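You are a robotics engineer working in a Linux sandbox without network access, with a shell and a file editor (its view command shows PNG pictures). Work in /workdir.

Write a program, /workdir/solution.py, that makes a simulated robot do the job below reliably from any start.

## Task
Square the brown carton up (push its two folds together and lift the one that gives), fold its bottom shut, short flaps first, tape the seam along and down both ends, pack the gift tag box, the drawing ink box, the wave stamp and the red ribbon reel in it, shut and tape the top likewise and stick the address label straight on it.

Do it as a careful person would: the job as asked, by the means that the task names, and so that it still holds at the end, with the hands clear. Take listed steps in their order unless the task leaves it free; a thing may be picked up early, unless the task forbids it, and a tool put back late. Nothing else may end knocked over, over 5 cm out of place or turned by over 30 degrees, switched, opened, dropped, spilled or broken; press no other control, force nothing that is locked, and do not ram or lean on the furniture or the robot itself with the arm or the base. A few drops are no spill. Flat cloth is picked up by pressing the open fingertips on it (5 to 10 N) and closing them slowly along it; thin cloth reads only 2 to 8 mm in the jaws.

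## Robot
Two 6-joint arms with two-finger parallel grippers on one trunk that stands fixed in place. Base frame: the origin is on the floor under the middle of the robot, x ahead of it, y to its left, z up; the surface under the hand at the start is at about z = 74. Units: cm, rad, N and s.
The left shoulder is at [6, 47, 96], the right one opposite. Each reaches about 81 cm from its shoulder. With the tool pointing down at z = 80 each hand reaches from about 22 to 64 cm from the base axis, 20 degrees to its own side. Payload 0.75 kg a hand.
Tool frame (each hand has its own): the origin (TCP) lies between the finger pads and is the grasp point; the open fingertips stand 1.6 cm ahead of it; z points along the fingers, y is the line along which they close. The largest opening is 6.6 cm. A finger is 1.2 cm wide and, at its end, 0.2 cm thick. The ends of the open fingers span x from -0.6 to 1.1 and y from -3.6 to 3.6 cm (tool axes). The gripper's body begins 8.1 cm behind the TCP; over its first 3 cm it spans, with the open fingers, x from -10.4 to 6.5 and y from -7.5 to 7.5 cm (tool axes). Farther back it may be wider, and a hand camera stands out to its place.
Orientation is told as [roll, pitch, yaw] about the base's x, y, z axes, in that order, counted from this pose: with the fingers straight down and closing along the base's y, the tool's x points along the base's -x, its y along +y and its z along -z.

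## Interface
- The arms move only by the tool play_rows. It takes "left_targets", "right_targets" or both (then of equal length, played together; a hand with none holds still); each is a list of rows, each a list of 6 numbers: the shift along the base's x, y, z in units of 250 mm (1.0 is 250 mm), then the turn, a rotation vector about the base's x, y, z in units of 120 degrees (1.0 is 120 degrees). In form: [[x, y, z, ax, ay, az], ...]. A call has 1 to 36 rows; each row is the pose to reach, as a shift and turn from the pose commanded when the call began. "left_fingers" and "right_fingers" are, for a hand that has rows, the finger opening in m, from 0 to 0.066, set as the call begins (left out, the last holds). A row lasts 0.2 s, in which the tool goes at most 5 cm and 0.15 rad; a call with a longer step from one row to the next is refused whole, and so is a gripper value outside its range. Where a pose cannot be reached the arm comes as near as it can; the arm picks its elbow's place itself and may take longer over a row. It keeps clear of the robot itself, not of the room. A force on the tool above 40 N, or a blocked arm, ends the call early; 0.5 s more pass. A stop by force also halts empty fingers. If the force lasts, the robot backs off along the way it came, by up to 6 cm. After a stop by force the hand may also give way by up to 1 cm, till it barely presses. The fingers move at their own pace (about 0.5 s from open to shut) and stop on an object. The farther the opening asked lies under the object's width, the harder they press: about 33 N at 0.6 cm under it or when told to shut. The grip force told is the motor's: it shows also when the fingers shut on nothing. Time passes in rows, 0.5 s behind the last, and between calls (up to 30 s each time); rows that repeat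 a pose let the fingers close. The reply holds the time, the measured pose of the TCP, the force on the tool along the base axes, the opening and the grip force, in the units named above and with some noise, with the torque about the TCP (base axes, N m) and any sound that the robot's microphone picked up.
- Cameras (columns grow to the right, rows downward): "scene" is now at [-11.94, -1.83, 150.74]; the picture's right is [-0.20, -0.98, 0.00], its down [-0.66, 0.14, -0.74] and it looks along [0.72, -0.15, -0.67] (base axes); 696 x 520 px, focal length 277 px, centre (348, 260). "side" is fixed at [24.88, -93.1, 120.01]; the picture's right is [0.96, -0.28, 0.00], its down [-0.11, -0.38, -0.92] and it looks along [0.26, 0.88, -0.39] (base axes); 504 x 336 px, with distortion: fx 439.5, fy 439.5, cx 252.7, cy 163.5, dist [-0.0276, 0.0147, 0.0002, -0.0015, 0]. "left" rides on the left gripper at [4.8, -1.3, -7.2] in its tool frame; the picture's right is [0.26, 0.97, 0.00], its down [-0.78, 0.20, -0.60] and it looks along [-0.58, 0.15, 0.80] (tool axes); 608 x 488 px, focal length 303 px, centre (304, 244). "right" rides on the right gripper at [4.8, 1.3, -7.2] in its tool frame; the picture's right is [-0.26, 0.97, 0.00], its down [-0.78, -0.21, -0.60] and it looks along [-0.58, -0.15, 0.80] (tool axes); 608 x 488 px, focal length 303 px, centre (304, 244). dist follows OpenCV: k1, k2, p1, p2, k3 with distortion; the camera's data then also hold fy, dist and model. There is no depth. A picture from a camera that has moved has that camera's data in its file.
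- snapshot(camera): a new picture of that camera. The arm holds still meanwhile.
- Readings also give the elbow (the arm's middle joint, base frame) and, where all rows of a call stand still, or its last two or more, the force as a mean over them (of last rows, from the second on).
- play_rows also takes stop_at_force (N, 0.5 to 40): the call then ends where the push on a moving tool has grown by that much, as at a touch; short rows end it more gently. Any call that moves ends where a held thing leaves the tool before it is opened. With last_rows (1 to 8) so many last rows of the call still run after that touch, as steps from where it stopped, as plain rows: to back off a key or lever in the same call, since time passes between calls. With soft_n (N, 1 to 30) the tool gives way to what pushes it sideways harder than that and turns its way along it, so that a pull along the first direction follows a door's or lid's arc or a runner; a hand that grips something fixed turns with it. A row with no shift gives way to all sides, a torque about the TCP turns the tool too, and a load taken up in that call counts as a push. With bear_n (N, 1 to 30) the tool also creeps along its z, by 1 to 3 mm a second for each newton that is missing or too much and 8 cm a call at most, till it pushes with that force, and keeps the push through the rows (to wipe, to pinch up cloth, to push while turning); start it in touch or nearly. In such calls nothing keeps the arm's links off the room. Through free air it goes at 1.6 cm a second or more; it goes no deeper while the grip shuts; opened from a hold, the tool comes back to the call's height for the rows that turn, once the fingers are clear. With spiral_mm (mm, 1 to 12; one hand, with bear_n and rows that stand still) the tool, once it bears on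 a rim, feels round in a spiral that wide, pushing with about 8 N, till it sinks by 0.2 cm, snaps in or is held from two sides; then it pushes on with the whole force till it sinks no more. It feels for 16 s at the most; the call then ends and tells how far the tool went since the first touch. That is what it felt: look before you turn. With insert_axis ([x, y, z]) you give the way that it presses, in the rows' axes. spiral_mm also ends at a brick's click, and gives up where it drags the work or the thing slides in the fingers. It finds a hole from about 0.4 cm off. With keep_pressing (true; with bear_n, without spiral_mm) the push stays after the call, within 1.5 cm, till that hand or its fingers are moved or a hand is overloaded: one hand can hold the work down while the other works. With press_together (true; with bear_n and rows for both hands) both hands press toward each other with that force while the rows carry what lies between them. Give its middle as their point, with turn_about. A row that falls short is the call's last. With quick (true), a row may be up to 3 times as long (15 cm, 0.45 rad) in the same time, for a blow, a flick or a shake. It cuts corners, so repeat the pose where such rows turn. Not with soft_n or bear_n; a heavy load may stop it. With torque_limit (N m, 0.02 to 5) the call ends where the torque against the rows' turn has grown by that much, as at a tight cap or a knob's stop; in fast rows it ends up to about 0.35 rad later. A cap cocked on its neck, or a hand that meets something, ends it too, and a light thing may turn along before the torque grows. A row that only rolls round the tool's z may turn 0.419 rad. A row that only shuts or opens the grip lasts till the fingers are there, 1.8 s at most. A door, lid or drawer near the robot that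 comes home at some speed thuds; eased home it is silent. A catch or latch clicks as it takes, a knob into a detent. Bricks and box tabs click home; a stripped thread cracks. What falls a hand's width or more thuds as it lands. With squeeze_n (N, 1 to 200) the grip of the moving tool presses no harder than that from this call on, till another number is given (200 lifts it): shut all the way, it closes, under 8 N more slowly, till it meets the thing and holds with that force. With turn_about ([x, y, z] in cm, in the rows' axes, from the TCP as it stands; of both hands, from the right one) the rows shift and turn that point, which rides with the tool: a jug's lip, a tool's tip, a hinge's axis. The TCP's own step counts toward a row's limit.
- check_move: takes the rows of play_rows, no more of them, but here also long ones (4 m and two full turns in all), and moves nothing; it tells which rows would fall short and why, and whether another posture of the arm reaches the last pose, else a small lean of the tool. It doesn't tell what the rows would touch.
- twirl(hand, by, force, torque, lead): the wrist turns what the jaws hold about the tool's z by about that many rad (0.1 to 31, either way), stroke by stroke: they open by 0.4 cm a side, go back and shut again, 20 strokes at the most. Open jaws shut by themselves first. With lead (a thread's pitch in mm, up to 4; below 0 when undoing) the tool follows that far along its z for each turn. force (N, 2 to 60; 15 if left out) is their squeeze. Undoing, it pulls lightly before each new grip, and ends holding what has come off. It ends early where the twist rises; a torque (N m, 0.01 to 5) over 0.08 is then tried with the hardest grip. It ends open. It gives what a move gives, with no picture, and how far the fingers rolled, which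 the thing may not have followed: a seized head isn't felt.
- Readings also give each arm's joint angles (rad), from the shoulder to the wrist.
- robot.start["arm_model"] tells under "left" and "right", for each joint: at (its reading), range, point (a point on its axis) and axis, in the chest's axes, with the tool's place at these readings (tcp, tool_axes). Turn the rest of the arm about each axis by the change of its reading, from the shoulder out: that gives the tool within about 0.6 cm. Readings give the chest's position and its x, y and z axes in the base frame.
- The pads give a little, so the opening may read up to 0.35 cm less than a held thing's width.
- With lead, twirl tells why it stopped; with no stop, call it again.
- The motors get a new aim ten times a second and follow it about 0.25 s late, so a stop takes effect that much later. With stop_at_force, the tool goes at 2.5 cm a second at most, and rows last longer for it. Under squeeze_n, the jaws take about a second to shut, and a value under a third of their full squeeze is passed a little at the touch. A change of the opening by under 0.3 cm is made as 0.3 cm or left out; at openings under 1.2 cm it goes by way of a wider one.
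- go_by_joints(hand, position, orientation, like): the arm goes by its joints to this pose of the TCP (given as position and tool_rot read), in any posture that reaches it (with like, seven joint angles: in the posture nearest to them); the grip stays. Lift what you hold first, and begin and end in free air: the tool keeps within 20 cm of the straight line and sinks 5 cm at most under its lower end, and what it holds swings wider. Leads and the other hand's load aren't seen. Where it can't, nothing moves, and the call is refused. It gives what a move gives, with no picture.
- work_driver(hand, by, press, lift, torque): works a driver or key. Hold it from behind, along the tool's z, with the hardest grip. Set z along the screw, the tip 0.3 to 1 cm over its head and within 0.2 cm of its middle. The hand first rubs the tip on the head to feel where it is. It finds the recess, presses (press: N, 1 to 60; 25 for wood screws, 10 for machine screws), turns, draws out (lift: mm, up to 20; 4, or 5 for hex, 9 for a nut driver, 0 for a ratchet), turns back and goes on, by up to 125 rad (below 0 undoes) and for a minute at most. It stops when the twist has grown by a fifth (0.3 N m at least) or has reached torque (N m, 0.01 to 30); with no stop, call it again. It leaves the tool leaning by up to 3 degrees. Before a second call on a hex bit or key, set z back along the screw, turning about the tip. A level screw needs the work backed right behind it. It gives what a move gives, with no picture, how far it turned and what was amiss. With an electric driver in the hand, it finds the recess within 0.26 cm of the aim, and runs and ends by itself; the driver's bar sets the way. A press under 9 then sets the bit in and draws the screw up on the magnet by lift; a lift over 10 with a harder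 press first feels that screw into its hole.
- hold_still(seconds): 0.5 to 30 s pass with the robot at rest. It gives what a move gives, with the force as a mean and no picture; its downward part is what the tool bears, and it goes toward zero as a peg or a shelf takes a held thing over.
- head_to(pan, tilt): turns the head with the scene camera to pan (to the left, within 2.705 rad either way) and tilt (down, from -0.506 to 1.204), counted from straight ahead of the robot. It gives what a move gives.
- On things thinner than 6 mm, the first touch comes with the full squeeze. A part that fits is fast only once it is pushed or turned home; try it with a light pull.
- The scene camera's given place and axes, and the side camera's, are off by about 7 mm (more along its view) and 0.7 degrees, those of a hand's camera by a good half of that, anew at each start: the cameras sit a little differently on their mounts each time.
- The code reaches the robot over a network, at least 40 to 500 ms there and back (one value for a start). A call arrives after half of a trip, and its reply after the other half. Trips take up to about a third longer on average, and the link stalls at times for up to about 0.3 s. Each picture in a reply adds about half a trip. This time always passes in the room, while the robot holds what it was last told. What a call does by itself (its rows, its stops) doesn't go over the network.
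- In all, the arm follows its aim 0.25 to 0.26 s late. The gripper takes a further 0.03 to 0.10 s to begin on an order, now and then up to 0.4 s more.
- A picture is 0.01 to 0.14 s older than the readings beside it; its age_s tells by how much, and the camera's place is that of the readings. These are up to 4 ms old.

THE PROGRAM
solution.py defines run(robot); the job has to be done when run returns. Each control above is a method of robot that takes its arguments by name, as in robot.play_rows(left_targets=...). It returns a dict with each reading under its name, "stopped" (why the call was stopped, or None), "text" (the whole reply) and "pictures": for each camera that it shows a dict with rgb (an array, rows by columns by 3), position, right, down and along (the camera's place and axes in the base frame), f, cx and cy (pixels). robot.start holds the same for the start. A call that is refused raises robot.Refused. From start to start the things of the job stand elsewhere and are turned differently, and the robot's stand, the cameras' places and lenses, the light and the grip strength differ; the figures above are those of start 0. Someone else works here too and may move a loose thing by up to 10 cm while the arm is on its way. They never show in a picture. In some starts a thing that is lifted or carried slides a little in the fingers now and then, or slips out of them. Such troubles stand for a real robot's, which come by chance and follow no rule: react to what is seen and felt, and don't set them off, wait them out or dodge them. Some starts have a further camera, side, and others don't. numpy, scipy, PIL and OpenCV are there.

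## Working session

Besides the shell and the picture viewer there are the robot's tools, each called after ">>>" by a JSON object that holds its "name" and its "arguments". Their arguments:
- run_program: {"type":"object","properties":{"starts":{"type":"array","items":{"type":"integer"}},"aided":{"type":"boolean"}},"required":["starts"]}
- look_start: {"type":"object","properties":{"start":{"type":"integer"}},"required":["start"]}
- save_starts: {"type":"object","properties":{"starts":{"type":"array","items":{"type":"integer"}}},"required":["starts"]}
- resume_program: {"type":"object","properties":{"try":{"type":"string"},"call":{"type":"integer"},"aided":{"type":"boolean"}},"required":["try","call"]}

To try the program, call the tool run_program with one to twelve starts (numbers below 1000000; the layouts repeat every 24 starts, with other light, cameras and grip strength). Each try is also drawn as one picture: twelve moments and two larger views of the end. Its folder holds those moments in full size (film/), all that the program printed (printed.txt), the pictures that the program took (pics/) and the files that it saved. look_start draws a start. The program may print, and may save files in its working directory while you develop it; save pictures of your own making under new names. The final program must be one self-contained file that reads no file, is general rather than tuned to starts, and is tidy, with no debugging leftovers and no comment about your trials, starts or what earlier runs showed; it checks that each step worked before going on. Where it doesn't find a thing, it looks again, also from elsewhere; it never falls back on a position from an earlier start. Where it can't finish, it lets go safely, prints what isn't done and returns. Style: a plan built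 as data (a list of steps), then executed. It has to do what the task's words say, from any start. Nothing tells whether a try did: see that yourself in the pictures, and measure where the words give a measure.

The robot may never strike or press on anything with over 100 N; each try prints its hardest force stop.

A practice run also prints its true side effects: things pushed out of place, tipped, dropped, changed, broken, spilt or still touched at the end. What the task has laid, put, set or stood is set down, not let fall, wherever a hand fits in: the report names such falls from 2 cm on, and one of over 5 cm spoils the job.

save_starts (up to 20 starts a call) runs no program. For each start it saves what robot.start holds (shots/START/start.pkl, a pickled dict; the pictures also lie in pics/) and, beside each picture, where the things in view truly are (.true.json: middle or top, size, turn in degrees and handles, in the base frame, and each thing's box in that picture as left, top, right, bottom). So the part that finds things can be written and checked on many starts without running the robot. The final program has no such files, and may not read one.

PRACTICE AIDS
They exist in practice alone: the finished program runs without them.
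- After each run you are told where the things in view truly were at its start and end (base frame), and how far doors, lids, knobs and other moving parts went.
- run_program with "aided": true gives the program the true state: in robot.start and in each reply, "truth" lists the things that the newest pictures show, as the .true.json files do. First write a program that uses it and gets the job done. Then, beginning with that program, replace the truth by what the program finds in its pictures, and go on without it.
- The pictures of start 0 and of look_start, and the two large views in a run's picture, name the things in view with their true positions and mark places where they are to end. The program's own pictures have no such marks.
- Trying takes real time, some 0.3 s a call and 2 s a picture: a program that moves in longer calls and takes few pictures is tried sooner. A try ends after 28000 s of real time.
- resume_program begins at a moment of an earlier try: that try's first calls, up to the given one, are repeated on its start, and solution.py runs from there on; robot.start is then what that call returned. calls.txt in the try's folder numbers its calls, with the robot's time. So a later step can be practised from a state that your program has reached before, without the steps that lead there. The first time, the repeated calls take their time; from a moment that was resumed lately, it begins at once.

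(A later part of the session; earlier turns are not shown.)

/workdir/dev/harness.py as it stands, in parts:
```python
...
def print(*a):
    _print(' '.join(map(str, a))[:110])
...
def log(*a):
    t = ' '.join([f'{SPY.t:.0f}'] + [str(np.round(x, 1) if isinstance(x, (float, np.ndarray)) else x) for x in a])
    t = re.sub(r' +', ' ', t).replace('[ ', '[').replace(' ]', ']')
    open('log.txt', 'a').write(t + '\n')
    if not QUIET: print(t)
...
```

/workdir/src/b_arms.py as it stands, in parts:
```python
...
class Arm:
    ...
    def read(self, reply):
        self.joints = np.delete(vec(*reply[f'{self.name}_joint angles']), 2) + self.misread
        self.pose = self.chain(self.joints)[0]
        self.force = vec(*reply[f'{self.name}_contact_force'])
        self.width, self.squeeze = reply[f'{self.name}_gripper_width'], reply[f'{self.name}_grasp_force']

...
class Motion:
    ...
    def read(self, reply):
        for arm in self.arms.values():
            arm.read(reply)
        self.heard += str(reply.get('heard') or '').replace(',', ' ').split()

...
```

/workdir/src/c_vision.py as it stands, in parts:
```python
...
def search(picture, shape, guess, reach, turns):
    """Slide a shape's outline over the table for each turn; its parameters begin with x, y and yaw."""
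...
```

```bash
cd /workdir; cat src/b_arms.py | sed -n 95,338p
```

```text
                following = self.nearest(part, joints)
                if following is None or abs(following - joints).max() > 0.9:
                    return -1.0
                joints, room = following, min(room, self.room(following), abs(following[4]) - 0.1)
            last = pose
        return room

    def posture_for(self, path):
        """The room along a path and the joint angles to begin it with."""
        options = [(self.room_along(q, path), q) for q in self.postures(path[0])]
        return max(options, key=lambda o: min(o[0], 0.25) + 0.1 * (o[1][4] > 0) * (o[0] > 0.05), default=(-1.0, None))

    def commands(self, path, push):
        """What to command so that the soft joints follow a path and press with a force: (pose, joints' state) a row."""
        lag, last, rows = self.lag, self.aimed, []
        for i, pose in enumerate(path):
            joints = self.nearest(shifted(pose, self.trim), last)
            if joints is None or self.room(joints) < min(-0.1, self.room(last) - 1e-6) or abs(joints - last).max() > 0.7:
                raise Trouble(f'the {self.name} arm cannot follow its path at {np.round(pose[0])}')
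            lag, last = np.clip(lag + (joints - last) / 0.012, -1, 1), joints
            (tcp, axes), elbow, wrist, pins = self.chain(joints)
            levers = np.cross(pins, tcp - np.array([self.shoulder, self.shoulder, elbow, wrist, wrist, wrist]))
            yielding = (levers + np.cross(pins, axes @ self.bearing)) / STIFFNESS[:, None]
            upper, fore, hand = np.diff([self.shoulder, elbow, wrist, tcp], axis=0) @ np.cross(pins[1], UP) / (30, 30, 20)
            sag = vec(0, 12 * upper + 11 * fore + 3 * hand, 6 * fore + 3 * hand, -0.55 * levers[3, 2], -0.25 * levers[4, 2], 0) / 1000
            force = self.push + (push - self.push) * min(1, (i + 1) / min(len(path), 4))
            told = np.clip(joints + TRAILING * lag - sag + yielding @ force, LOW_STOPS + self.misread - 0.01, HIGH_STOPS + self.misread + 0.01)
            rows.append((self.as_read(told), (lag, joints)))
        return rows

    def lowest(self, pose=None):
        """The height of the lowest point of hand and load."""
        tcp, axes = pose or self.pose
        return tcp[2] + (np.vstack([HAND_HULL, HAND_HULL if self.load is None else self.load]) @ axes[2]).min()

    def raised(self, pose, floor):
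        """The pose lifted till hand and load clear a height, and drawn in if the arm is too short for that."""
        tcp = pose[0] + UP * max(0.0, floor - self.lowest(pose))
        out = tcp - pose[1][:, 2] * WRIST - self.shoulder
        if tcp[2] > pose[0][2] and norm(out) > 58:
            tcp = tcp - unit(at_height(out, 0)) * (norm(out[:2]) - math.sqrt(58 ** 2 - out[2] ** 2))
        return tcp, pose[1]

    def sweep(self, first, last, floor):
        """A path that is straight in the joints but keeps above a height."""
        for count in range(2, 120):
            path = [self.chain(first + (last - first) * i / count)[0] for i in range(count + 1)]
            steps = np.array([gap(a, b) for a, b in zip(path, path[1:])]).max(0)
            if steps[0] < 4.4 and steps[1] < 0.135 and abs(last - first).max() / count < 0.2:
                break
        return [self.raised(pose, floor) for pose in path[1:]]


class Motion:
    """Moves the two arms along paths."""

    def __init__(self, robot):
        self.robot = robot
        self.left, self.right = Arm('left'), Arm('right')
        self.arms = {'left': self.left, 'right': self.right}
        self.heard = []
        self.read(robot.start)
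        for arm in self.arms.values():
            arm.rest()

    def read(self, reply):
        for arm in self.arms.values():
            arm.read(reply)
        self.heard += str(reply.get('heard') or '').replace(',', ' ').split()

    def play(self, paths, fingers=None, push=None, **options):
        """Play one path for each named hand, a pose a row."""
        count = max(map(len, paths.values()))
        paths = {hand: path + path[-1:] * (count - len(path)) for hand, path in paths.items()}
        push = {hand: (push or {}).get(hand, self.arms[hand].push) for hand in paths}
        options.update({f'{hand}_fingers': min(width, WIDEST) / 100 for hand, width in (fingers or {}).items()})
        for _ in range(8):
            paths = self._play_till_stop(paths, push, options)
            if not paths:
                return
        raise Trouble('the arm stops again and again')

    def _play_till_stop(self, paths, push, options):
        """Returns what is left of the paths after a harmless stop."""
        arms = [self.arms[hand] for hand in paths]
        rows, last = [], [arm.sent for arm in arms]
        for i, row in enumerate(zip(*(arm.commands(paths[arm.name], push[arm.name]) for arm in arms))):
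            steps = np.array([gap(a, b[0]) for a, b in zip(last, row)]).max(0)
            parts = math.ceil(max(steps[0] / 4.9, steps[1] / 0.147, 1))
            rows += [(i, poses, [state for _, state in row]) for poses in zip(*(between(a, b[0], parts) for a, b in zip(last, row)))]
            last = rows[-1][1]
        for first in range(0, len(rows), 36):
            chunk = rows[first:first + 36]
            targets = {f'{arm.name}_targets': [[*((poses[k][0] - arm.sent[0]) / 25).tolist(),
                                                *(log_rot(poses[k][1] @ arm.sent[1].T) * 1.5 / math.pi).tolist()]
                                               for _, poses, _ in chunk] for k, arm in enumerate(arms)}
            reply = self.robot.play_rows(**targets, **options)
            self.read(reply)
            short = [key for key in reply if 'out of reach' in key]
            if reply['stopped'] or short:
                for arm in arms:
                    arm.rest()
                why = reply['stopped'] or short[0]
                if 'left the tool' not in why:
                    raise Trouble(why)
                if any(arm.load is not None and (len(arms) == 1 or f'{arm.name} hand' in why) for arm in arms):
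                    raise Slipped(why)
                row = int((re.findall(r'row (\d+)', why) or [1])[0])
                return {hand: path[chunk[min(row, len(chunk)) - 1][0]:] for hand, path in paths.items()}
            for arm, pose, state in zip(arms, *chunk[-1][1:]):
                arm.goal, arm.sent, arm.push = paths[arm.name][chunk[-1][0]], pose, push[arm.name]
                arm.lag, arm.aimed = state
        return None

    def move(self, ways, speed=15.0, spin=0.6, hold=0, **options):
        """Go straight through a pose or a list of poses with each named hand, both in step."""
        ways = {hand: way if isinstance(way, list) else [way] for hand, way in ways.items()}
        paths = {hand: [self.arms[hand].goal] for hand in ways}
        for k in range(max(map(len, ways.values()))):
            ends = {hand: way[min(k, len(way) - 1)] for hand, way in ways.items()}
            distance, angle = np.array([gap(paths[hand][-1], ends[hand]) for hand in ways]).max(0)
            count = math.ceil(max(distance / speed * 5, angle / spin * 5, 1) - 1e-6)
            for hand in ways:
                paths[hand] += between(paths[hand][-1], ends[hand], count)
        self.play({hand: path[1:] + path[-1:] * hold for hand, path in paths.items()}, **options)

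    def shift(self, hand, by, **options):
        self.move({hand: shifted(self.arms[hand].goal, by)}, **options)

    def stay(self, hands, rows=3, **options):
        self.play({hand: [self.arms[hand].goal] * rows for hand in hands}, **options)

    def grip(self, hand, width, rows=4, **options):
        self.stay([hand], rows, fingers={hand: width}, **options)

    def settle(self, *hands, within=0.25, free=(1, 1, 1)):
        """Trim the command till the hands read where they are meant to be, along the base axes in which they are free."""
        for _ in range(3):
            off = [arm for arm in map(self.arms.get, hands) if norm((arm.goal[0] - arm.pose[0]) * free) > within]
            if not off:
                return
            for arm in off:
                arm.trim = arm.trim + 0.8 * np.clip(arm.goal[0] - arm.pose[0], -1.5, 1.5) * free
            self.stay([arm.name for arm in off], 2)

    def descend(self, hand, pose):
        """Go down to a pose step by step; False, and up again, if something is in the way."""
        arm = self.arms[hand]
        first = arm.goal
        for count, stage in enumerate(between(first, pose, math.ceil(gap(first, pose)[0]))):
            step, before = arm.goal[0][2] - stage[0][2], arm.pose[0][2]
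            self.move({hand: stage}, speed=6)
            behind = arm.pose[0][2] - stage[0][2]
            if count == 0:
                arm.trim = arm.trim - UP * np.clip(behind - 0.15, 0, 0.6)
            elif before - arm.pose[0][2] < 0.4 * step and behind > 0.85:
                self.move({hand: first})
                return False
        return True

    def lower(self, hand, pose):
        """Go down to a pose in small steps, but no farther than the hand follows."""
        arm = self.arms[hand]
        for stage in between(arm.goal, pose, math.ceil(gap(arm.goal, pose)[0] / 0.6)):
            before = arm.pose[0][2]
            self.move({hand: stage}, speed=3, hold=1)
            if before - arm.pose[0][2] < 0.2 and arm.pose[0][2] - stage[0][2] > 0.4:
                return False
        return True

    def feel(self, poses):
        """Lower each hand from above its pose in small steps till it sinks no more; returns how far above the pose it is then."""
        depth = dict.fromkeys(poses, -0.9)
        self.move({hand: shifted(pose, UP * 0.9) for hand, pose in poses.items()}, speed=4, hold=1)
        sinking = list(poses)
        while sinking:
            before = {hand: self.arms[hand].pose[0][2] for hand in sinking}
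            for hand in sinking:
                depth[hand] += 0.45
            self.move({hand: shifted(poses[hand], -UP * depth[hand]) for hand in sinking}, speed=2.5, hold=1)
            sinking = [hand for hand in sinking if before[hand] - self.arms[hand].pose[0][2] > 0.15
                       or self.arms[hand].pose[0][2] - self.arms[hand].goal[0][2] < 0.1]
            if max(depth.values()) > 2.6:
                raise Trouble('nothing is felt under the fingers')
        log('felt', *[f'{h} {depth[h]:.1f} {self.arms[h].pose[0][2] - poses[h][0][2]:.2f}' for h in poses])
        return {hand: self.arms[hand].pose[0][2] - pose[0][2] for hand, pose in poses.items()}

    def press(self, poses, force):
        """Feel for what lies under each hand at its pose and press on it."""
        heights = self.feel(poses)
        for hand, height in heights.items():
            self.arms[hand].seen_off(-UP * height)
        self.move(poses, speed=3, hold=1, push=dict.fromkeys(poses, -UP * force))
        return heights

    def by_joints(self, arm, pose, like):
        joints = arm.nearest(pose, like)
        if joints is None:
            raise Trouble(f'the {arm.name} hand cannot reach {np.round(pose[0])}')
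        sent = arm.as_read(joints)
        reply = self.robot.go_by_joints(hand=arm.name, position=(sent[0] - arm.offset).tolist(), orientation=roll_pitch_yaw(sent[1] @ TOOL_DOWN),
                                        like=np.insert(joints - arm.misread, 2, 0).tolist())
        self.read(reply)
        arm.rest()
        if reply['stopped']:
            raise Trouble(reply['stopped'])
        arm.goal, arm.sent, arm.aimed = pose, sent, arm.nearest(pose, arm.joints)

    def take_stock(self):
        """Make sure of what both arms are told, by a small move to a stated pose."""
        for arm in self.arms.values():
            self.by_joints(arm, arm.raised(arm.pose, arm.lowest() + 1), arm.joints)

    def lift(self, hands, floor, push=None):
        """Ease off and rise till these hands clear a height."""
        arms = [self.arms[hand] for hand in hands]
        ups = {arm.name: arm.raised(arm.goal, floor) for arm in arms}
        push = {hand: (push or {}).get(hand, NONE) for hand in hands}
        if any(gap(ups[arm.name], arm.goal)[0] > 0.2 or norm(arm.push - push[arm.name]) > 0 for arm in arms):
            self.move(ups, speed=18, push=push)

    def travel(self, ways, floor, fingers=None, speed=15.0, push=None):
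        """Up, across above a height and down to the first pose of each way, in a posture that can go on along that way."""
        ways = {hand: way if isinstance(way, list) else [way] for hand, way in ways.items()}
        self.lift(list(ways), floor, push)
        paths = {}
        for hand, way in ways.items():
            arm = self.arms[hand]
            arm.seen_off(-arm.offset)
            arm.trim, above = NONE, arm.raised(way[0], floor)
            room, joints = arm.posture_for([above] + way)
            if room < -0.05:
                raise Trouble(f'the {hand} hand cannot reach {np.round(way[0][0])}')
            present = arm.nearest(arm.goal, arm.joints)
            if present[4] * joints[4] < 0 or min(abs(present[4]), abs(joints[4])) < 0.12:
                self.lift([hand], floor + 7, push)
                above = arm.raised(above, floor + 7)
                self.by_joints(arm, above, joints)
                paths[hand] = [above]
            else:
                paths[hand] = arm.sweep(present, joints, floor)
        self.play(paths, fingers, push)
        if any(gap(self.arms[hand].goal, way[0])[0] > 0.05 for hand, way in ways.items()):
            self.move({hand: way[0] for hand, way in ways.items()}, speed)
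```

```bash
cd /workdir; for s in 0 1; do d=runs/083_start$s; t=$(grep -m1 'TROUBLE in fold the long' $d/log.txt | cut -d' ' -f1); echo S$s $t; grep TRUE $d/log.txt | awk -v t=$t '$1<t' | tail -1;  awk -v t=$t '$2>=t-9 && $2<=t+1' $d/trace.txt | cut -c1-200 | sed 's/fold_long_flaps>//'; done; d=runs/082_start5;  grep -B1 -A3 folded $d/log.txt | tail -6 | cut -c1-170; n=$(grep -n 'fold_long_flaps>fold_pair>travel' $d/trace.txt | head -1 | cut -d: -f1); sed -n "$((n+3)),$((n+18))p" $d/trace.txt | cut -c1-200 | sed 's/fold_long_flaps>//'
```

```text
S0 556
530 TRUE c [43.6 -9.1 86.1] ex -29.3 ez [0.0, 0.0, -1.0] th 87 lb86 rb88
323 547 fold_pair>keep_up>stay L [46.2 -3.7 96.9] d[0.4 0.2 0.2] F[9 1 6] w0.0 R [39 -16.5 92.2] d[-0.1 -0 -0.2] F[1 -3 -3] w6.59
324 549 fold_pair>move L [45.7 -4.7 96.2] d[1.1 0.9 0.8] F[2 11 11] w0.0 R [39 -16.5 92.2] d[-0 -0.1 -0.2] F[0 -2 -1] w6.59
325 550 fold_pair>keep_up>stay L [45.7 -4.7 96.2] d[1.2 0.7 0.4] F[7 8 14] w0.0 R [39 -16.5 92.2] d[-0.1 -0.2 -0.2] F[-2 -4 -2] w6.59
326 552 fold_pair>keep_up>stay L [45.7 -4.7 96.2] d[1.1 0.7 0.3] F[12 8 14] w0.0 R [39 -16.5 92.2] d[-0.1 -0.2 -0.2] F[-4 -8 -1] w6.59
327 553 fold_pair>keep_up>stay L [45.7 -4.7 96.2] d[1.1 0.7 0.3] F[12 9 12] w0.0 R [39 -16.5 92.2] d[0 -0.2 -0.2] F[-9 -10 -1] w6.59
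328 554 fold_pair>move L [45.2 -5.5 95.2] d[1.8 1.3 -0.9] F[1 17 9] w0.0 R [39 -16.5 92.2] d[0.2 -0.4 -0.2] F[-6 -10 -2] w6.59
329 556 fold_pair>keep_up>stay L [47.9 -3.5 94.4] d[0 0 0] F[2 1 0] w0.0 R [39.4 -16.9 92 ] d[0 0 0] F[-0 -1 4] w6.59
330 557 attempt>recover>stay L [47.9 -3.5 94.4] d[0.3 -0.2 0.8] F[-2 3 -2] w0.0 R [39.4 -16.9 92 ] d[0.2 0 0.2] F[1 0 -1] w6.59
S1 499
480 TRUE c [43.3 -9.2 86.1] ex -29.3 ez [0.0, 0.0, -1.0] th 87 lb84 rb88
327 490 fold_pair>move L [47.4 -1.5 97.5] d[-0 0.1 0.7] F[-3 4 -1] w0.0 R [38.8 -16.7 92.2] d[-0.1 -0.3 -0.2] F[-3 -3 2] w6.6
328 491 fold_pair>move L [47.4 -1.5 97.5] d[-0.6 -0.5 0.9] F[-1 2 1] w0.0 R [38.8 -16.7 92.2] d[0.1 -0.2 -0.1] F[-3 -2 1] w6.6
329 492 fold_pair>move L [46.7 -2.7 97.4] d[-0.3 -0.2 0.9] F[-4 8 0] w0.0 R [38.8 -16.7 92.2] d[0.1 -0.1 -0.1] F[-4 -4 0] w6.6
330 493 fold_pair>move L [46 -3.8 96.9] d[0.7 0.6 0.6] F[-4 9 0] w0.0 R [38.8 -16.7 92.2] d[0.1 -0.1 -0.1] F[-5 -6 -1] w6.6
331 494 fold_pair>keep_up>stay L [46 -3.8 96.9] d[0.7 0.7 0.3] F[6 6 4] w0.0 R [38.8 -16.7 92.2] d[0.1 -0.1 -0.1] F[-5 -8 -0] w6.6
332 496 fold_pair>keep_up>stay L [46 -3.8 96.9] d[0.9 0.7 -0.4] F[7 6 4] w0.0 R [38.8 -16.7 92.2] d[0.2 -0.1 -0.1] F[-3 -6 -1] w6.6
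333 496 fold_pair>keep_up>stay L [46 -3.8 96.9] d[0.8 0.7 -0.8] F[12 4 3] w0.0 R [38.8 -16.7 92.2] d[0.2 -0.2 -0.1] F[-2 -8 -1] w6.6
334 498 fold_pair>move L [45.5 -4.9 96.2] d[1.8 1.5 -0.2] F[5 11 6] w0.0 R [38.8 -16.7 92.2] d[0.3 -0.2 -0.1] F[-3 -10 -0] w6.6
335 499 fold_pair>keep_up>stay L [47.7 -3.3 95.9] d[0 0 0] F[1 1 -0] w0.0 R [39.1 -17.1 91.8] d[0 0 0] F[0 -0 1] w6.6
--
520 align right [-0.3 0.3 0.] 95 100 64
535 folded L [44.7 -7.1 91.2] d [-1.1 -1.2 -0.7] F [-4. 1. 11.] w 0.0 R [42.3 -12.2 92.4] d [0.1 0.1 0.5] F [-1. -1. 2.] w 6.6
535 TRUE c [47.9 -3.4 86.1] ex -29.3 ez [-0.01, -0.02, -1.0] th 87 bb90 bt12 fb9 lb90 rb90
541 box [48.4 -3. -29.4 2. 50.5 50.3 85.1 88.] 0.9 0.9 0.9
541 TRUE c [48.6 -2.9 86.1] ex -29.4 ez [-0.0, 0.0, -1.0] th 87 bb51 fb9 lb91 rb90
381 519 align>settle>stay L [49.8 0.8 97.4] d[-0.1 0.1 -0.8] F[8 -6 -0] w0.0
382 520 align>settle>stay L [49.8 0.8 97.4] d[-0 -0 0.2] F[4 -1 -2] w0.0
384 521 fold_pair>align>move L [49.8 0.8 97.4] d[0.1 0.1 0.3] F[7 -5 0] w0.0 R [38.3 -19 97.4] d[-0 -0.1 -0 ] F[-2 -0 -1] w6.59
385 522 fold_pair>move L [48.5 -1.4 97.4] d[-0 0.1 0.8] F[-2 2 -0] w0.0 R [39.6 -16.8 97.4] d[0.2 -0.2 0.1] F[-4 -4 1] w6.59
386 523 fold_pair>move L [48.4 -1.5 97.5] d[-0.4 -0.4 1.2] F[-2 5 -1] w0.0 R [39.7 -16.7 97.5] d[0.3 0.1 0.3] F[-3 -4 1] w6.59
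387 524 fold_pair>move L [47.7 -2.7 97.4] d[0.4 0.3 1.2] F[-5 8 1] w0.0 R [40.3 -15.5 97.4] d[0.3 -0.2 0.1] F[-5 -6 1] w6.59
388 525 fold_pair>move L [47.1 -3.8 96.9] d[1 0.9 0.8] F[2 6 3] w0.0 R [41 -14.3 96.9] d[0.4 -0.4 -0.1] F[-7 -8 3] w6.59
389 526 fold_pair>stay L [47.1 -3.8 96.9] d[0.4 0.3 0 ] F[6 2 5] w0.0 R [41 -14.3 96.9] d[0.1 0 -0.1] F[-5 -7 1] w6.59
390 527 fold_pair>move L [46.5 -4.8 96.2] d[0.5 0.5 -0.3] F[0 7 3] w0.0 R [41.6 -13.3 96.2] d[0.1 -0.1 -0 ] F[-6 -9 4] w6.59
391 528 fold_pair>stay L [46.5 -4.8 96.2] d[-0.8 -0.7 -0.2] F[-3 6 3] w0.0 R [41.6 -13.3 96.2] d[-0.1 0.2 0 ] F[-2 -4 2] w6.59
392 529 fold_pair>move L [46.1 -5.6 95.2] d[-2.3 -1.8 -0.2] F[-2 2 5] w0.0 R [42 -12.5 95.2] d[-0.4 0.3 -0.1] F[-3 -3 1] w6.59
393 531 fold_pair>move L [45.9 -6 93.8] d[-2.1 -1.7 -0.4] F[-0 -2 8] w0.0 R [42.2 -12.2 93.8] d[-0.3 0.4 0.1] F[-3 -2 2] w6.59
394 532 fold_pair>move L [45.9 -5.9 91.9] d[-1.1 -1.2 -0.7] F[-2 -1 11] w0.0 R [42.2 -12.2 91.9] d[0.1 0.1 0.5] F[1 -1 2] w6.59
395 535 fold_pair>stay L [45.9 -5.9 91.9] d[-1.1 -1.2 -0.7] F[-4 1 11] w0.0 R [42.2 -12.2 91.9] d[0.1 0.1 0.5] F[-1 -1 2] w6.59
397 537 fold_pair>move L [47.1 -3.9 97.3] d[0.2 -0.5 -1.4] F[1 -1 -3] w0.0 R [41 -14.3 97.3] d[0.2 0.2 1 ] F[4 2 -1] w6.59
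398 538 travel>lift>move L [47 -4 101.7] d[0.1 -0.5 -1.2] F[1 -1 -2] w0.0 R [41.2 -14.5 101.7] d[0.4 0 1 ] F[0 0 -3] w6.59
```

```bash
cd /workdir; for s in 0 1 4 10 12 14; do d=runs/082_start$s;  grep -A3 folded $d/log.txt | tail -4 | grep 'folded\|TRUE' | cut -c1-150| sed 's/ez.*th/th/'; done; sed -n '/^def fold_pair/,/^def crease/p' dev/old/src_081/g_carton.py | head -50
```

```text
554 folded L [45.6 -6.4 92.9] d [0.7 -0.4 1.] F [2. -2. 18.] w 0.0 R [41.6 -12.2 93.2] d [0.2 0.2 1.3] F [0. 0. 8.] w 6.6
554 TRUE c [43.3 -9.2 86.1] ex -30.1 th 87 bb90 fb90 lb90 rb90
561 TRUE c [43.4 -9. 86.1] ex -29.6 th 87 bb52 fb51 lb89 rb90
498 folded L [45.4 -6.4 93.] d [0.5 -0.5 1.2] F [-4. 3. 17.] w 0.0 R [41.5 -11.9 93.2] d [0.3 0.3 1.3] F [1. 1. 7.] w 6.6
498 TRUE c [43.4 -8.5 86.1] ex -28.9 th 89 bb90 fb88 lb90 rb90
504 TRUE c [43.5 -8.4 86.1] ex -27.9 th 89 bb52 fb49 lb88 rb88
577 folded L [45.6 -6.2 93.] d [0.6 -0.3 1.1] F [-1. 2. 17.] w 0.0 R [41.6 -11.9 93.2] d [0.3 0.3 1.3] F [-0. 0. 9.] w 6.5
577 TRUE c [42.7 -8.7 86.1] ex -29.9 th 88 bb90 fb90 lb90 rb90
583 TRUE c [42.8 -8.7 86.1] ex -29.0 th 87 bb52 fb50 lb89 rb89
548 folded L [45.7 -6. 93.] d [0.5 -0.4 1.1] F [-2. 2. 16.] w 0.0 R [41.9 -11.7 93.2] d [0.3 0.3 1.3] F [-1. -0. 18.] w 6.6
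548 TRUE c [43.8 -8.8 86.1] ex -30.8 th 90 bb90 fb90 lb93 rb93
555 TRUE c [43.8 -8.7 86.1] ex -30.9 th 90 bb52 fb51 lb87 rb87
646 folded L [45.2 -6.3 93.1] d [0.3 -0.5 1.2] F [2. -2. 17.] w 0.0 R [41.8 -12. 93.1] d [0.4 0.2 1.2] F [1. 1. 6.] w 6.6
646 TRUE c [43.4 -8.7 86.1] ex -27.1 th 87 bb90 fb89 lb91 rb90
652 TRUE c [43.4 -8.8 86.1] ex -27.0 th 87 bb51 fb50 lb91
699 folded L [46.7 -6.5 93.1] d [0.6 -0.5 1.2] F [1. -2. 11.] w 0.0 R [42.7 -12.1 93.2] d [0.3 0.3 1.3] F [-1. 0. 8.] w 6.6
699 TRUE c [44. -9.5 86.1] ex -28.9 th 87 bb90 fb90 lb91 rb90
706 TRUE c [44.1 -9.5 86.1] ex -29.0 th 87 bb52 fb51 lb91 rb90
def fold_pair(job, flaps, tilt, left_turn, force):
    """Fold two opposite flaps in at once, so that the carton stays where it is."""
    hinges = dict(zip(HANDS, map(job.box.hinge, flaps)))
    first = min(0, *job.box.folds[list(flaps)])

    def hands(angle, clear=0.4):
        radius = np.interp(angle, (60, 95), (5.3, 4.7))
        return {hand: tip_at(hinge + UP * (radius * cosd(angle) + clear * sind(angle)) - outward * (radius * sind(angle) - clear * cosd(angle)),
                             aim(heading_of(-outward) + left_turn * (hand == 'left'), tilt)) for hand, (hinge, outward) in hinges.items()}

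    job.travel(each_hand([hands(first, 3), hands(45), hands(98)]), job.floor, {'right': WIDEST, 'left': 0 if left_turn else WIDEST})
    job.align(*HANDS)
    job.move(hands(first), speed=6)
    for angle in [*np.arange(75, first, -15)[::-1], 98]:
        job.move(hands(angle), speed=4, hold=1,
                 push={hand: -(outward * cosd(angle) + UP * sind(angle)) * force for hand, (_, outward) in hinges.items()})
        for _ in range(3 * (angle < 90)):
            lags = [(arm.pose[0] - arm.goal[0]) @ hinges[hand][1] for hand, arm in job.arms.items()]
            if max(lags) < 0.5:
                break
            if sum(lags) > 3:
                job.move(hands(first, 3), speed=6, push=dict.fromkeys(HANDS, NONE))
                raise Trouble('the flaps do not give')
            for arm in job.arms.values():
                arm.trim = arm.trim + 0.9 * np.clip(arm.goal[0] - arm.pose[0], -1.5, 1.5)
            job.stay(HANDS, 2)
        for arm in job.arms.values():
            arm.trim = arm.trim * np.interp(angle, (30, 45, 60, 75), (1, 0.75, 0.5, 0))
    job.stay(HANDS, 12)
    arms('folded'); tc(snap=True)
    job.move(each_hand([hands(70, 1.5), hands(45, 2)]), speed=8, push=dict.fromkeys(HANDS, NONE))
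    job.box.folds[list(flaps)] = 50


def crease(job, flap):
```

```bash
cd /workdir; cat > tmp/a1.py <<'E'
import glob,re,sys,numpy as np
for d in sorted(glob.glob('runs/08[23]_*')):
    tr=open(d+'/trace.txt').read().split('\n'); lg=open(d+'/log.txt').read().split('\n')
    idx=[i for i,l in enumerate(tr) if 'fold_long_flaps>fold_pair>travel' in l]
    for i in idx[:3]:
        t=int(tr[i].split()[1]); T=[l for l in lg if ' TRUE c' in l and int(l.split()[0])<=t][-1]
        ex=float(re.search(r'ex (\S+)',T)[1]); ac=np.array([-np.sin(np.radians(ex)),np.cos(np.radians(ex))]); o=[]
        for l in tr[i+1:i+32]:
            if 'fold_pair' not in l: break
            m=re.findall(r'([LR]) \[(.*?)\] d\[(.*?)\] F\[(.*?)\]',l)
            if len(m)==2 and 'settle' not in l and 'align' not in l and 'travel' not in l:
                o.append(('' if '>move' in l else '+')+'/'.join('%.0f'%(10*(np.array(x[2].split(),float)[:2]@ac)*(1 if x[0]=='L' else -1)) for x in m))
        print(d[5:],T[T.index('th'):],'|',' '.join(o[:13]))
E
python3 tmp/a1.py
```

```text
082_start0 th 87 lb86 rb88 | 
082_start1 th 87 lb86 rb86 | 
082_start10 th 87 lb84 rb86 | 
082_start12 th 87 lb93 rb89 | 
082_start14 th 87 lb91 rb87 | 
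082_start4 th 87 lb91 rb89 | 
082_start5 th 87 lb86 rb90 | 
083_start0 th 87 lb86 rb88 | 1/-0 -4/-3 -3/-3 9/-3 +10/-3 +4/0 13/1 +12/2 +11/2 +11/2 20/3 +0/-0
083_start0 th 87 bb16 lb86 rb88 | -2/2 -12/-1 -9/-1 -6/-1 -5/-2 -4/-2 -5/-2 1/-1 +1/-1 -12/-1 -20/-0 -20/3 -14/3
083_start0 th 87 bb52 bt8 lb88 rb90 | 1/-2 -9/-4 -18/-6 -23/-6 -18/-7 -13/-7 -9/-6 2/-2 +2/-2 -10/-1 -19/-1 -18/1 -14/3
083_start1 th 87 lb84 rb88 | 1/3 -7/1 -3/0 9/0 +10/0 +11/-0 +10/1 22/0 +0/-0
083_start1 th 87 lb84 rb88 | 0/1 -6/-0 0/-0 12/-0 +12/-0 +7/-0 +6/-0 13/0 +13/0 +0/-0
083_start1 th 87 bb11 lb84 rb88 | -1/2 -11/-0 -5/-2 -1/-2 1/-2 1/-1 -2/-2 1/-1 +1/-1 -12/-1 -21/-1 -21/1 -13/3
083_start10 th 87 lb85 rb89 | -0/-0 -5/-1 -4/-2 12/-2 +14/-1 +6/-0 +1/2 7/2 +7/2 +6/1 +5/0 12/0 +12/1
083_start10 th 87 bb43 fb44 lb88 rb89 | 1/1 -16/-3 -21/-4 -16/-4 -11/-4 -9/-4 -0/-2 +0/-2 -19/-2 -25/-3 -26/-2 -20/-0 -12/-2
083_start14 th 87 lb86 rb91 | 1/0 -2/-1 1/-3 13/-2 +13/-1 +10/-0 +9/-0 18/2 +0/-0
083_start14 th 87 lb85 rb91 | 0/1 2/0 11/-0 +7/-0 +5/-0 9/-0 +6/-0 +5/-0 8/0 +5/1 5/1 +-28/-0 2/-0
083_start14 th 87 bb53 bt8 lb88 rb92 | -0/2 -19/-3 -23/-2 -17/-3 -14/-3 -11/-3 1/-2 +1/-1 -19/-2 -16/-0 -14/3 -14/2 -14/-1
083_start16 th 87 lb83 | -0/1 -7/-1 -7/-0 7/-1 +8/1 +9/0 +7/1 20/1 +21/2 +0/-0
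083_start16 th 87 lb83 | 0/2 -0/0 9/-1 +10/-1 +9/-0 +-6/-0 1/1 7/1 +5/1 -1/0 3/1 +3/1 -18/-0
083_start16 th 88 bb53 bt8 lb85 | 1/0 -20/-4 -25/-6 -20/-6 -14/-8 -11/-4 1/-2 +1/-1 -18/-2 -17/-0 -14/3 -5/6 +-2/3
083_start19 th 87 lb79 rb88 | 0/-1 -4/-3 1/-2 8/-2 +7/-3 +4/-0 10/1 +10/1 +9/2 +9/2 15/3 +13/3 +0/-0
083_start19 th 87 bb17 lb79 | 0/3 -12/-1 -10/-3 -4/-3 -4/-3 -4/-4 -7/-3 1/-2 +1/-2 -12/-1 -21/-1 -21/2 -14/3
083_start19 th 88 bb44 bt7 fb40 lb88 rb88 | 1/2 -20/-1 -24/-3 -19/-3 -16/-3 -9/-3 1/-0 +2/-0 -21/-2 -27/-2 -29/-1 -26/-2 -24/-3
083_start2 th 87 lb93 rb86 | -0/-1 -1/-1 4/-1 10/-2 +-1/-3 4/-3 2/-1 -14/-2 -2/-3 +-2/-4 -14/-2 -21/-3 -19/0
083_start4 th 87 lb85 rb90 | 1/-0 -2/-1 5/-1 +5/-1 +2/1 4/1 4/-0 2/1 -14/-3 1/-4 +1/-4 -13/-1 -21/-1
083_start5 th 87 lb87 rb86 | 2/1 0/-0 1/-0 16/-0 +19/-0 +18/-0 +7/3 0/-0
083_start5 th 88 bb6 lb86 rb86 | -1/-1 0/-2 5/-2 13/-2 +5/-2 5/-1 +1/1 2/1 -5/-0 3/-1 +2/-1 -11/-0 -17/-0
083_start5 th 88 bb52 bt8 lb86 rb88 | -1/3 -19/-2 -21/-3 -16/-4 -13/-3 -9/-4 2/-3 +2/-3 -15/-1 -11/1 -10/3 -9/3 -9/1
```

```bash
cd /workdir; d=runs/083_start10; awk '$1>=793 && $1<=992' $d/log.txt | cut -c1-170 | grep -v 'part \|stage\|gun est\|^... box' | sed 's/ lb90 rb90//; s/bb90 //'; awk '$2>=872 && $2<=893' $d/trace.txt | cut -c1-200
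```

```text
794 heard snap, rip
803 heard snap
815 #533 tape the bottom
832 #539 lay the tape gun aside
839 TRUE c [44.2 -8.5 86.1] ex -29.3 ez [0.0, 0.0, -1.0] th 87 fb90
839 tape None -0.1 -0.1 -0.1 -0.1 -0.1 -0.0 | -0.1 -0.1 None None None
839 #543 check the bottom tape
839 TRUE c [44.2 -8.5 86.1] ex -29.3 ez [0.0, 0.0, -1.0] th 87 fb90
853 squeezed L [47.5 -0.6 84.9] d [0. -0. -0.1] F [-0. 5. 1.] w 0.0 R [39.8 -16. 84.5] d [0.1 0. -0.1] F [-5. -4. 2.] w 6.6
866 TRUE c [44.3 -14.7 86.1] ex -3.0 ez [0.0, -0.0, -1.0] th 87 fb90 ft5
866 #558 slide the carton between the hands
866 TRUE c [44.3 -14.7 86.1] ex -3.0 ez [0.0, -0.0, -1.0] th 87 fb90 ft5
878 squeezed L [44.5 -5.6 83.5] d [0.2 0.1 0.3] F [-3. 10. 2.] w 0.0 R [43.8 -23.4 83.1] d [0.2 -0. -0.] F [-4. -7. 3.] w 4.0
880 up TRUE c [44.3 -14.3 86.1] ex -3.7 ez [-0.0, -0.0, -1.0] th 87 fb90 ft5
885 half TRUE c [45.3 -14.2 86.3] ex -5.2 ez [0.0, 0.02, -1.0] th 87 fb90
890 over TRUE c [45.6 -14.4 86.1] ex 2.7 ez [0.0, 0.01, -1.0] th 87 fb90 ft8
892 STOP stopped in row 4 (right hand): the force on the tool passed its limit at 42 N (the readings are from after the stop); th
892 TROUBLE in turn it over : stopped in row 4 (right hand): the force on the tool passed its limit at 42 N (the readings are from after the stop); the commanded pose is 
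903 TRUE c [45.7 -14.5 86.1] ex 2.1 ez [0.0, -0.0, -1.0] th 87 fb90 ft6
915 squeezed L [45.1 -5.5 83.5] d [0.3 0. 0.3] F [-5. 10. 3.] w 0.0 R [46. -23.3 83.1] d [0.2 -0.1 -0.1] F [-2. -8. 2.] w 4.0
917 up TRUE c [45.6 -14.4 86.6] ex 1.5 ez [0.0, -0.06, -1.0] th 87 fb90 ft5
922 half TRUE c [45.3 -14. 86.5] ex 1.7 ez [0.0, 0.05, -1.0] th 87 fb90 ft5
926 over TRUE c [45.9 -14.3 86.1] ex 7.8 ez [-0.0, 0.01, -1.0] th 87 fb90 ft8
928 STOP stopped in row 4 (right hand): the force on the tool passed its limit at 43 N (the readings are from after the stop); th
928 TROUBLE in turn it over : stopped in row 4 (right hand): the force on the tool passed its limit at 43 N (the readings are from after the stop); the commanded pose is 
940 TRUE c [45.9 -14.4 86.1] ex 7.3 ez [-0.0, -0.0, -1.0] th 87 fb90 ft6
952 squeezed L [44.6 -5.6 83.5] d [0.3 0. 0.3] F [-4. 12. 2.] w 0.0 R [47. -23.3 83.] d [0.2 -0.1 -0.1] F [-1. -7. 2.] w 4.0
954 up TRUE c [45.7 -14.6 87.] ex 7.0 ez [0.02, -0.14, -0.99] th 87 fb90 ft5
959 half TRUE c [44.6 -14.4 87.8] ex 6.7 ez [0.19, 0.01, -0.98] th 87 fb90 ft5
963 over TRUE c [43.2 -14.6 86.9] ex 6.7 ez [0.08, 0.01, -1.0] th 87 fb90 ft5
965 low TRUE c [43. -14.6 86.1] ex 6.8 ez [-0.0, 0.0, -1.0] th 87 fb90
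976 TRUE c [42.9 -14.5 86.1] ex 6.8 ez [-0.0, -0.0, -1.0] th 87 fb90
976 #618 turn it over
976 TRUE c [42.9 -14.5 86.1] ex 6.8 ez [-0.0, -0.0, -1.0] th 87 fb90
990 STOP stopped in row 11 (right hand): the force on the tool passed its limit at 46 N (the readings are from after the stop); t
990 TROUBLE in spread its long flaps : stopped in row 11 (right hand): the force on the tool passed its limit at 46 N (the readings are from after the stop); the commande
560 872 turn_over>take_sides>travel L [44.5 -0.7 98.2] d[-0.1 0 0.1] F[-5 4 0] w0.03 R [43.4 -28.4 101.2] d[0.1 0 -0 ] F[-4 0 0] w3.97
561 873 take_sides>travel>move L [44.5 -0.7 88.2] d[-0 0 -0] F[-2 1 3] w0.03 R [43.4 -28.4 88.2] d[-0.2 0.2 -0 ] F[-0 -0 2] w3.97
562 875 turn_over>take_sides>move L [44.4 -2.7 83.2] d[0 0.1 0.1] F[-4 3 2] w0.03 R [43.5 -26.4 83.2] d[0 0.1 0 ] F[-3 -0 2] w3.97
563 876 turn_over>take_sides>move L [44.3 -5.4 83.2] d[-0 -0.1 0.3] F[-5 3 1] w0.03 R [43.6 -23.7 83.2] d[0.1 -0 -0 ] F[-3 -1 3] w3.97
564 878 turn_over>take_sides>move L [44.3 -5.7 83.2] d[0.2 0.1 0.3] F[-3 10 2] w0.01 R [43.6 -23.4 83.2] d[0.2 -0 -0 ] F[-4 -7 3] w3.97
565 880 attempt>turn_over>move L [44.3 -5.7 90.5] d[0.1 0.1 -0.5] F[5 2 -4] w0.01 R [43.6 -23.4 90.5] d[0.2 -0 -0.4] F[4 -6 -3] w3.97
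567 885 attempt>turn_over>move L [44.3 -5.7 90.5] d[0.2 0.2 -0.5] F[5 2 -3] w0.01 R [43.6 -23.4 90 ] d[-0.2 0.3 0.1] F[-4 -6 5] w3.93
569 890 attempt>turn_over>move L [44.3 -5.7 90.5] d[-0.1 -0.1 -0.3] F[3 2 -3] w0.02 R [43.6 -23.4 90.5] d[0.9 0.1 2 ] F[2 -5 14] w3.96
571 892 attempt>turn_over>move L [44 -5.7 87.6] d[0 0 0] F[3 -3 -3] w0.03 R [45.4 -23.3 92.4] d[0 0 0] F[1 -0 2] w3.97
572 893 attempt>recover>stay L [44 -5.7 87.6] d[0.4 -0 1.6] F[2 -1 -3] w0.03 R [45.4 -23.3 92.4] d[0.1 -0 0.3] F[4 -0 -4] w3.97
```

```bash
cd /workdir; for d in $(grep -l ' over TRUE' runs/0[67]*/log.txt | xargs -n1 dirname); do echo $d; grep -B3 -A1 ' over TRUE' $d/log.txt | cut -c1-140 | sed 's/ th .*//' | tail -5;  grep 'turn_over>move\|turn_over>take_sides>move' $d/trace.txt | tail -6 | head -4| cut -c1-170; done | tail -42
```

```text
runs/075_start16
841 align right [0.6 -0.7 0.]
847 squeezed L [45.4 -5.2 85.5] d [1.4 0.5 1.] F [-3. 10. 3.] w 0.0 R [42.8 -24. 84.4] d [0.3 -0.6 -0.] F [-2. -7. 1.] w 6.6
852 half TRUE c [47.2 -14.6 93.2] ex -9.1 ez [0.9, -0.12, -0.41]
858 over TRUE c [44.7 -14.6 87.] ex 165.9 ez [0.71, -0.01, 0.7]
868 box [39.3 -12.9 -3. -1.1 0.1 0.2 -2.1 2.5] 0.6 0.9 1.0
638 837 turn_over>take_sides>move L [44.2 -2.7 84.4] d[0.1 -0.1 -0.5] F[-3 2 2] w0.0 R [42.2 -26.4 84.4] d[0.1 0.2 1.2] F[-3 -1 1] w6.56
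646 845 turn_over>take_sides>move L [44 -5.4 84.4] d[0.8 0.2 1.1] F[-4 6 3] w0.0 R [42.4 -23.7 84.4] d[0 -0.4 -0 ] F[-4 -3 1] w6.56
647 847 turn_over>take_sides>move L [44 -5.7 84.4] d[1.4 0.5 1 ] F[-3 10 3] w0.0 R [42.5 -23.4 84.4] d[0.3 -0.6 -0 ] F[-2 -7 1] w6.56
648 852 turn_over>move L [46 -5.8 91.4] d[1.5 0.4 0.9] F[-2 6 1] w0.0 R [44.5 -23.6 91.1] d[0.1 -0.3 -0.3] F[-4 -5 0] w6.59
runs/076_start16
846 squeezed L [45.3 -5. 84.1] d [1.3 0.6 1.] F [-0. 11. 2.] w 0.0 R [42.9 -24. 83.3] d [0.5 -0.6 0.1] F [-4. -9. 2.] w 4.0
848 up TRUE c [45.1 -13.9 92.8] ex -7.4 ez [-0.02, -0.11, -0.99]
853 half TRUE c [42.9 -13.4 91.8] ex 77.9 ez [0.97, -0.24, 0.0]
857 over TRUE c [44. -14.1 89.5] ex 169.8 ez [-0.02, -0.04, 1.0]
858 low TRUE c [44. -14.1 85.] ex 169.5 ez [-0.04, -0.06, 1.0]
648 846 turn_over>take_sides>move L [44 -5.7 83 ] d[1.3 0.6 1 ] F[-0 11 2] w0.0 R [42.4 -23.4 83.2] d[0.5 -0.6 0.1] F[-4 -9 2] w3.97
649 848 turn_over>move L [44 -5.7 90.3] d[1 0.8 -0.5] F[5 4 -4] w0.0 R [42.4 -23.4 90.5] d[0.4 -0.3 0.2] F[4 -8 -3] w3.97
651 853 turn_over>move L [44 -5.7 90.3] d[1.2 0.9 0 ] F[5 3 -2] w0.0 R [42.4 -23.5 90 ] d[0.1 0 0 ] F[-4 -7 2] w3.97
653 857 turn_over>move L [44 -5.7 90.3] d[0.8 0.6 0.2] F[3 5 -3] w0.0 R [42.4 -23.4 90.5] d[0.6 -0.6 0.1] F[5 -7 -4] w3.97
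```

```bash
cd /workdir; cat tmp/s.py | head -30; python3 tmp/s.py 83 10 879 891 3 330 19 scene
```

```text
import sys
exec(open('/workdir/tmp/lib.py').read())
# s.py run start t0 t1 cols size radius [cams]
r,s,t0,t1,cols,size,rad=sys.argv[1],None if sys.argv[2]=='-' else int(sys.argv[2]),*map(int,sys.argv[3:8])
ims=[]
for e in shots(r,s):
    if not t0<=round(e['t'])<=t1 or (len(sys.argv)>8 and e['camera'] not in sys.argv[8]): continue
    job,pic=replay(e); raw=cv2.imread(e['file'])
    if e['camera']=='scene':
        c=job.box.middle+UP*4 if job.box else vec(45,-15,80)
        m=pic.project(c); r_=rad*pic.focal/norm(c-pic.eye); lo=m-r_; sc=size/2/r_
        o=cv2.warpAffine(raw,np.float32([[sc,0,-lo[0]*sc],[0,sc,-lo[1]*sc]]),(size,size),flags=cv2.INTER_CUBIC if sc>1 else cv2.INTER_AREA)
    else: o=cv2.resize(cv2.rotate(raw,cv2.ROTATE_180),(size,size*488//608),interpolation=cv2.INTER_AREA)
    o=(255*(o/255.)**.7).astype(np.uint8); cv2.putText(o,str(round(e['t'])),(2,12),0,.45,(0,255,255),1); ims.append(o)
grid(ims,cols); print(len(ims))
3
```

View /workdir/tmp/m.png

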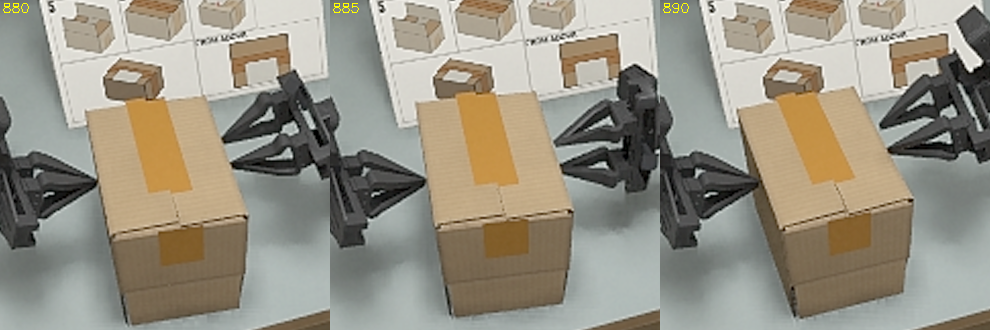

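```bash
cd /workdir; d=runs/083_start10; awk '$1>=772 && $1<=808' $d/log.txt | cut -c1-150 | grep -v 'part ' ; for d in runs/07[5-9]* runs/06[5-9]* runs/07[0-4]*; do if grep -q 'stage -10.5' $d/log.txt; then echo $d $(grep -A1 'heard.*snap' $d/log.txt | grep -o 'stage.* w' | tr '\n' ';'); fi; done
```

```text
772 stage -5 1.3 42 w 2.2 9
772 gun est [-4.6 -0.2 1.3] bank 1 TRUE [-4.4 0.2 1.2] bank 1 yaw 1 lean 44 F [2. -5. 0.] 0.0 0.0
774 stage -8 1.3 46 w 2.2 9
774 gun est [-8. 0.3 1.3] bank 0 TRUE [-7.8 0.7 1.1] bank 0 yaw 1 lean 46 F [1. -4. -1.] 0.0 0.0
783 felt left 0.5 0.04
787 stage -10.5 1 49 w 2.2 9
787 gun est [-10.2 0.3 2.2] bank 0 TRUE [-10. 1. 1.9] bank -1 yaw 0 lean 50 F [3. -4. -5.] 0.1 0.3
790 stage -13.2 0.6 52 w 2.2 9
790 gun est [-12.9 0.3 1.8] bank -1 TRUE [-12.6 1.2 1.7] bank -1 yaw 1 lean 54 F [3. -5. -5.] 0.2 0.3
792 stage -13 -1.5 55 w 2.2 9
792 gun est [-12.8 0.3 -0.2] bank -1 TRUE [-12.6 1.2 -0.5] bank -1 yaw 1 lean 56 F [0. 1. -2.] 0.0 0.0
794 heard snap, rip
794 stage -11.6 -3 57 w 2.2 11
794 gun est [-11.6 -0. -1.7] bank -1 TRUE [-11.7 0.9 -2.3] bank -1 yaw 2 lean 57 F [-2. -1. -2.] 0.1 0.1
796 stage -11.6 -4.8 58 w 2.2 12
796 gun est [-11.5 0.1 -3.5] bank -1 TRUE [-11.6 1.3 -4.1] bank -1 yaw 2 lean 58 F [-4. 0. -1.] 0.1 0.1
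798 stage -11.6 -6.6 58 w 2.2 12
798 gun est [-11.6 0. -5.2] bank -1 TRUE [-11.7 1.3 -5.9] bank -2 yaw 2 lean 58 F [-5. -1. -1.] 0.0 0.1
801 stage -11.6 -6.6 44 w 2.2 0
801 gun est [-11.4 0.2 -5.8] bank -1 TRUE [-11.6 1.1 -6.4] bank -1 yaw 2 lean 44 F [-6. 6. -5.] -0.1 -0.2
803 heard snap
803 stage -11.6 -6.6 36 w 2.2 1
803 gun est [-11.7 -0. -5.6] bank -1 TRUE [-12.1 1. -6.1] bank -1 yaw 2 lean 36 F [-8. 5. -4.] 0.0 0.0
805 stage -11.8 -6.6 30 w 2.2 1
805 gun est [-12.2 0.1 -5.5] bank -1 TRUE [-12.7 1.1 -5.9] bank -2 yaw 2 lean 29 F [-7. 6. -2.] 0.0 0.0
runs/075_start16 stage -11.6 -6.6 36 w;
runs/077_start16 stage 11.6 -4 3 w;stage -11.6 -6.6 58 w;stage -11.6 -6.6 36 w;
runs/078_start16 stage 11.6 -4 3 w;stage -11.6 -6.6 58 w;stage -11.6 -6.6 36 w;
runs/074_start16 stage -11.6 -6 30 w;grep: runs/065_start1/log.txt: No such file or directory
grep: runs/065_start10/log.txt: No such file or directory
grep: runs/065_start16/log.txt: No such file or directory
grep: runs/068_start16/log.txt: No such file or directory
```

```bash
cd /workdir; python3 tmp/s.py 83 10 771 804 5 250 15 scene
```

```text
10
```

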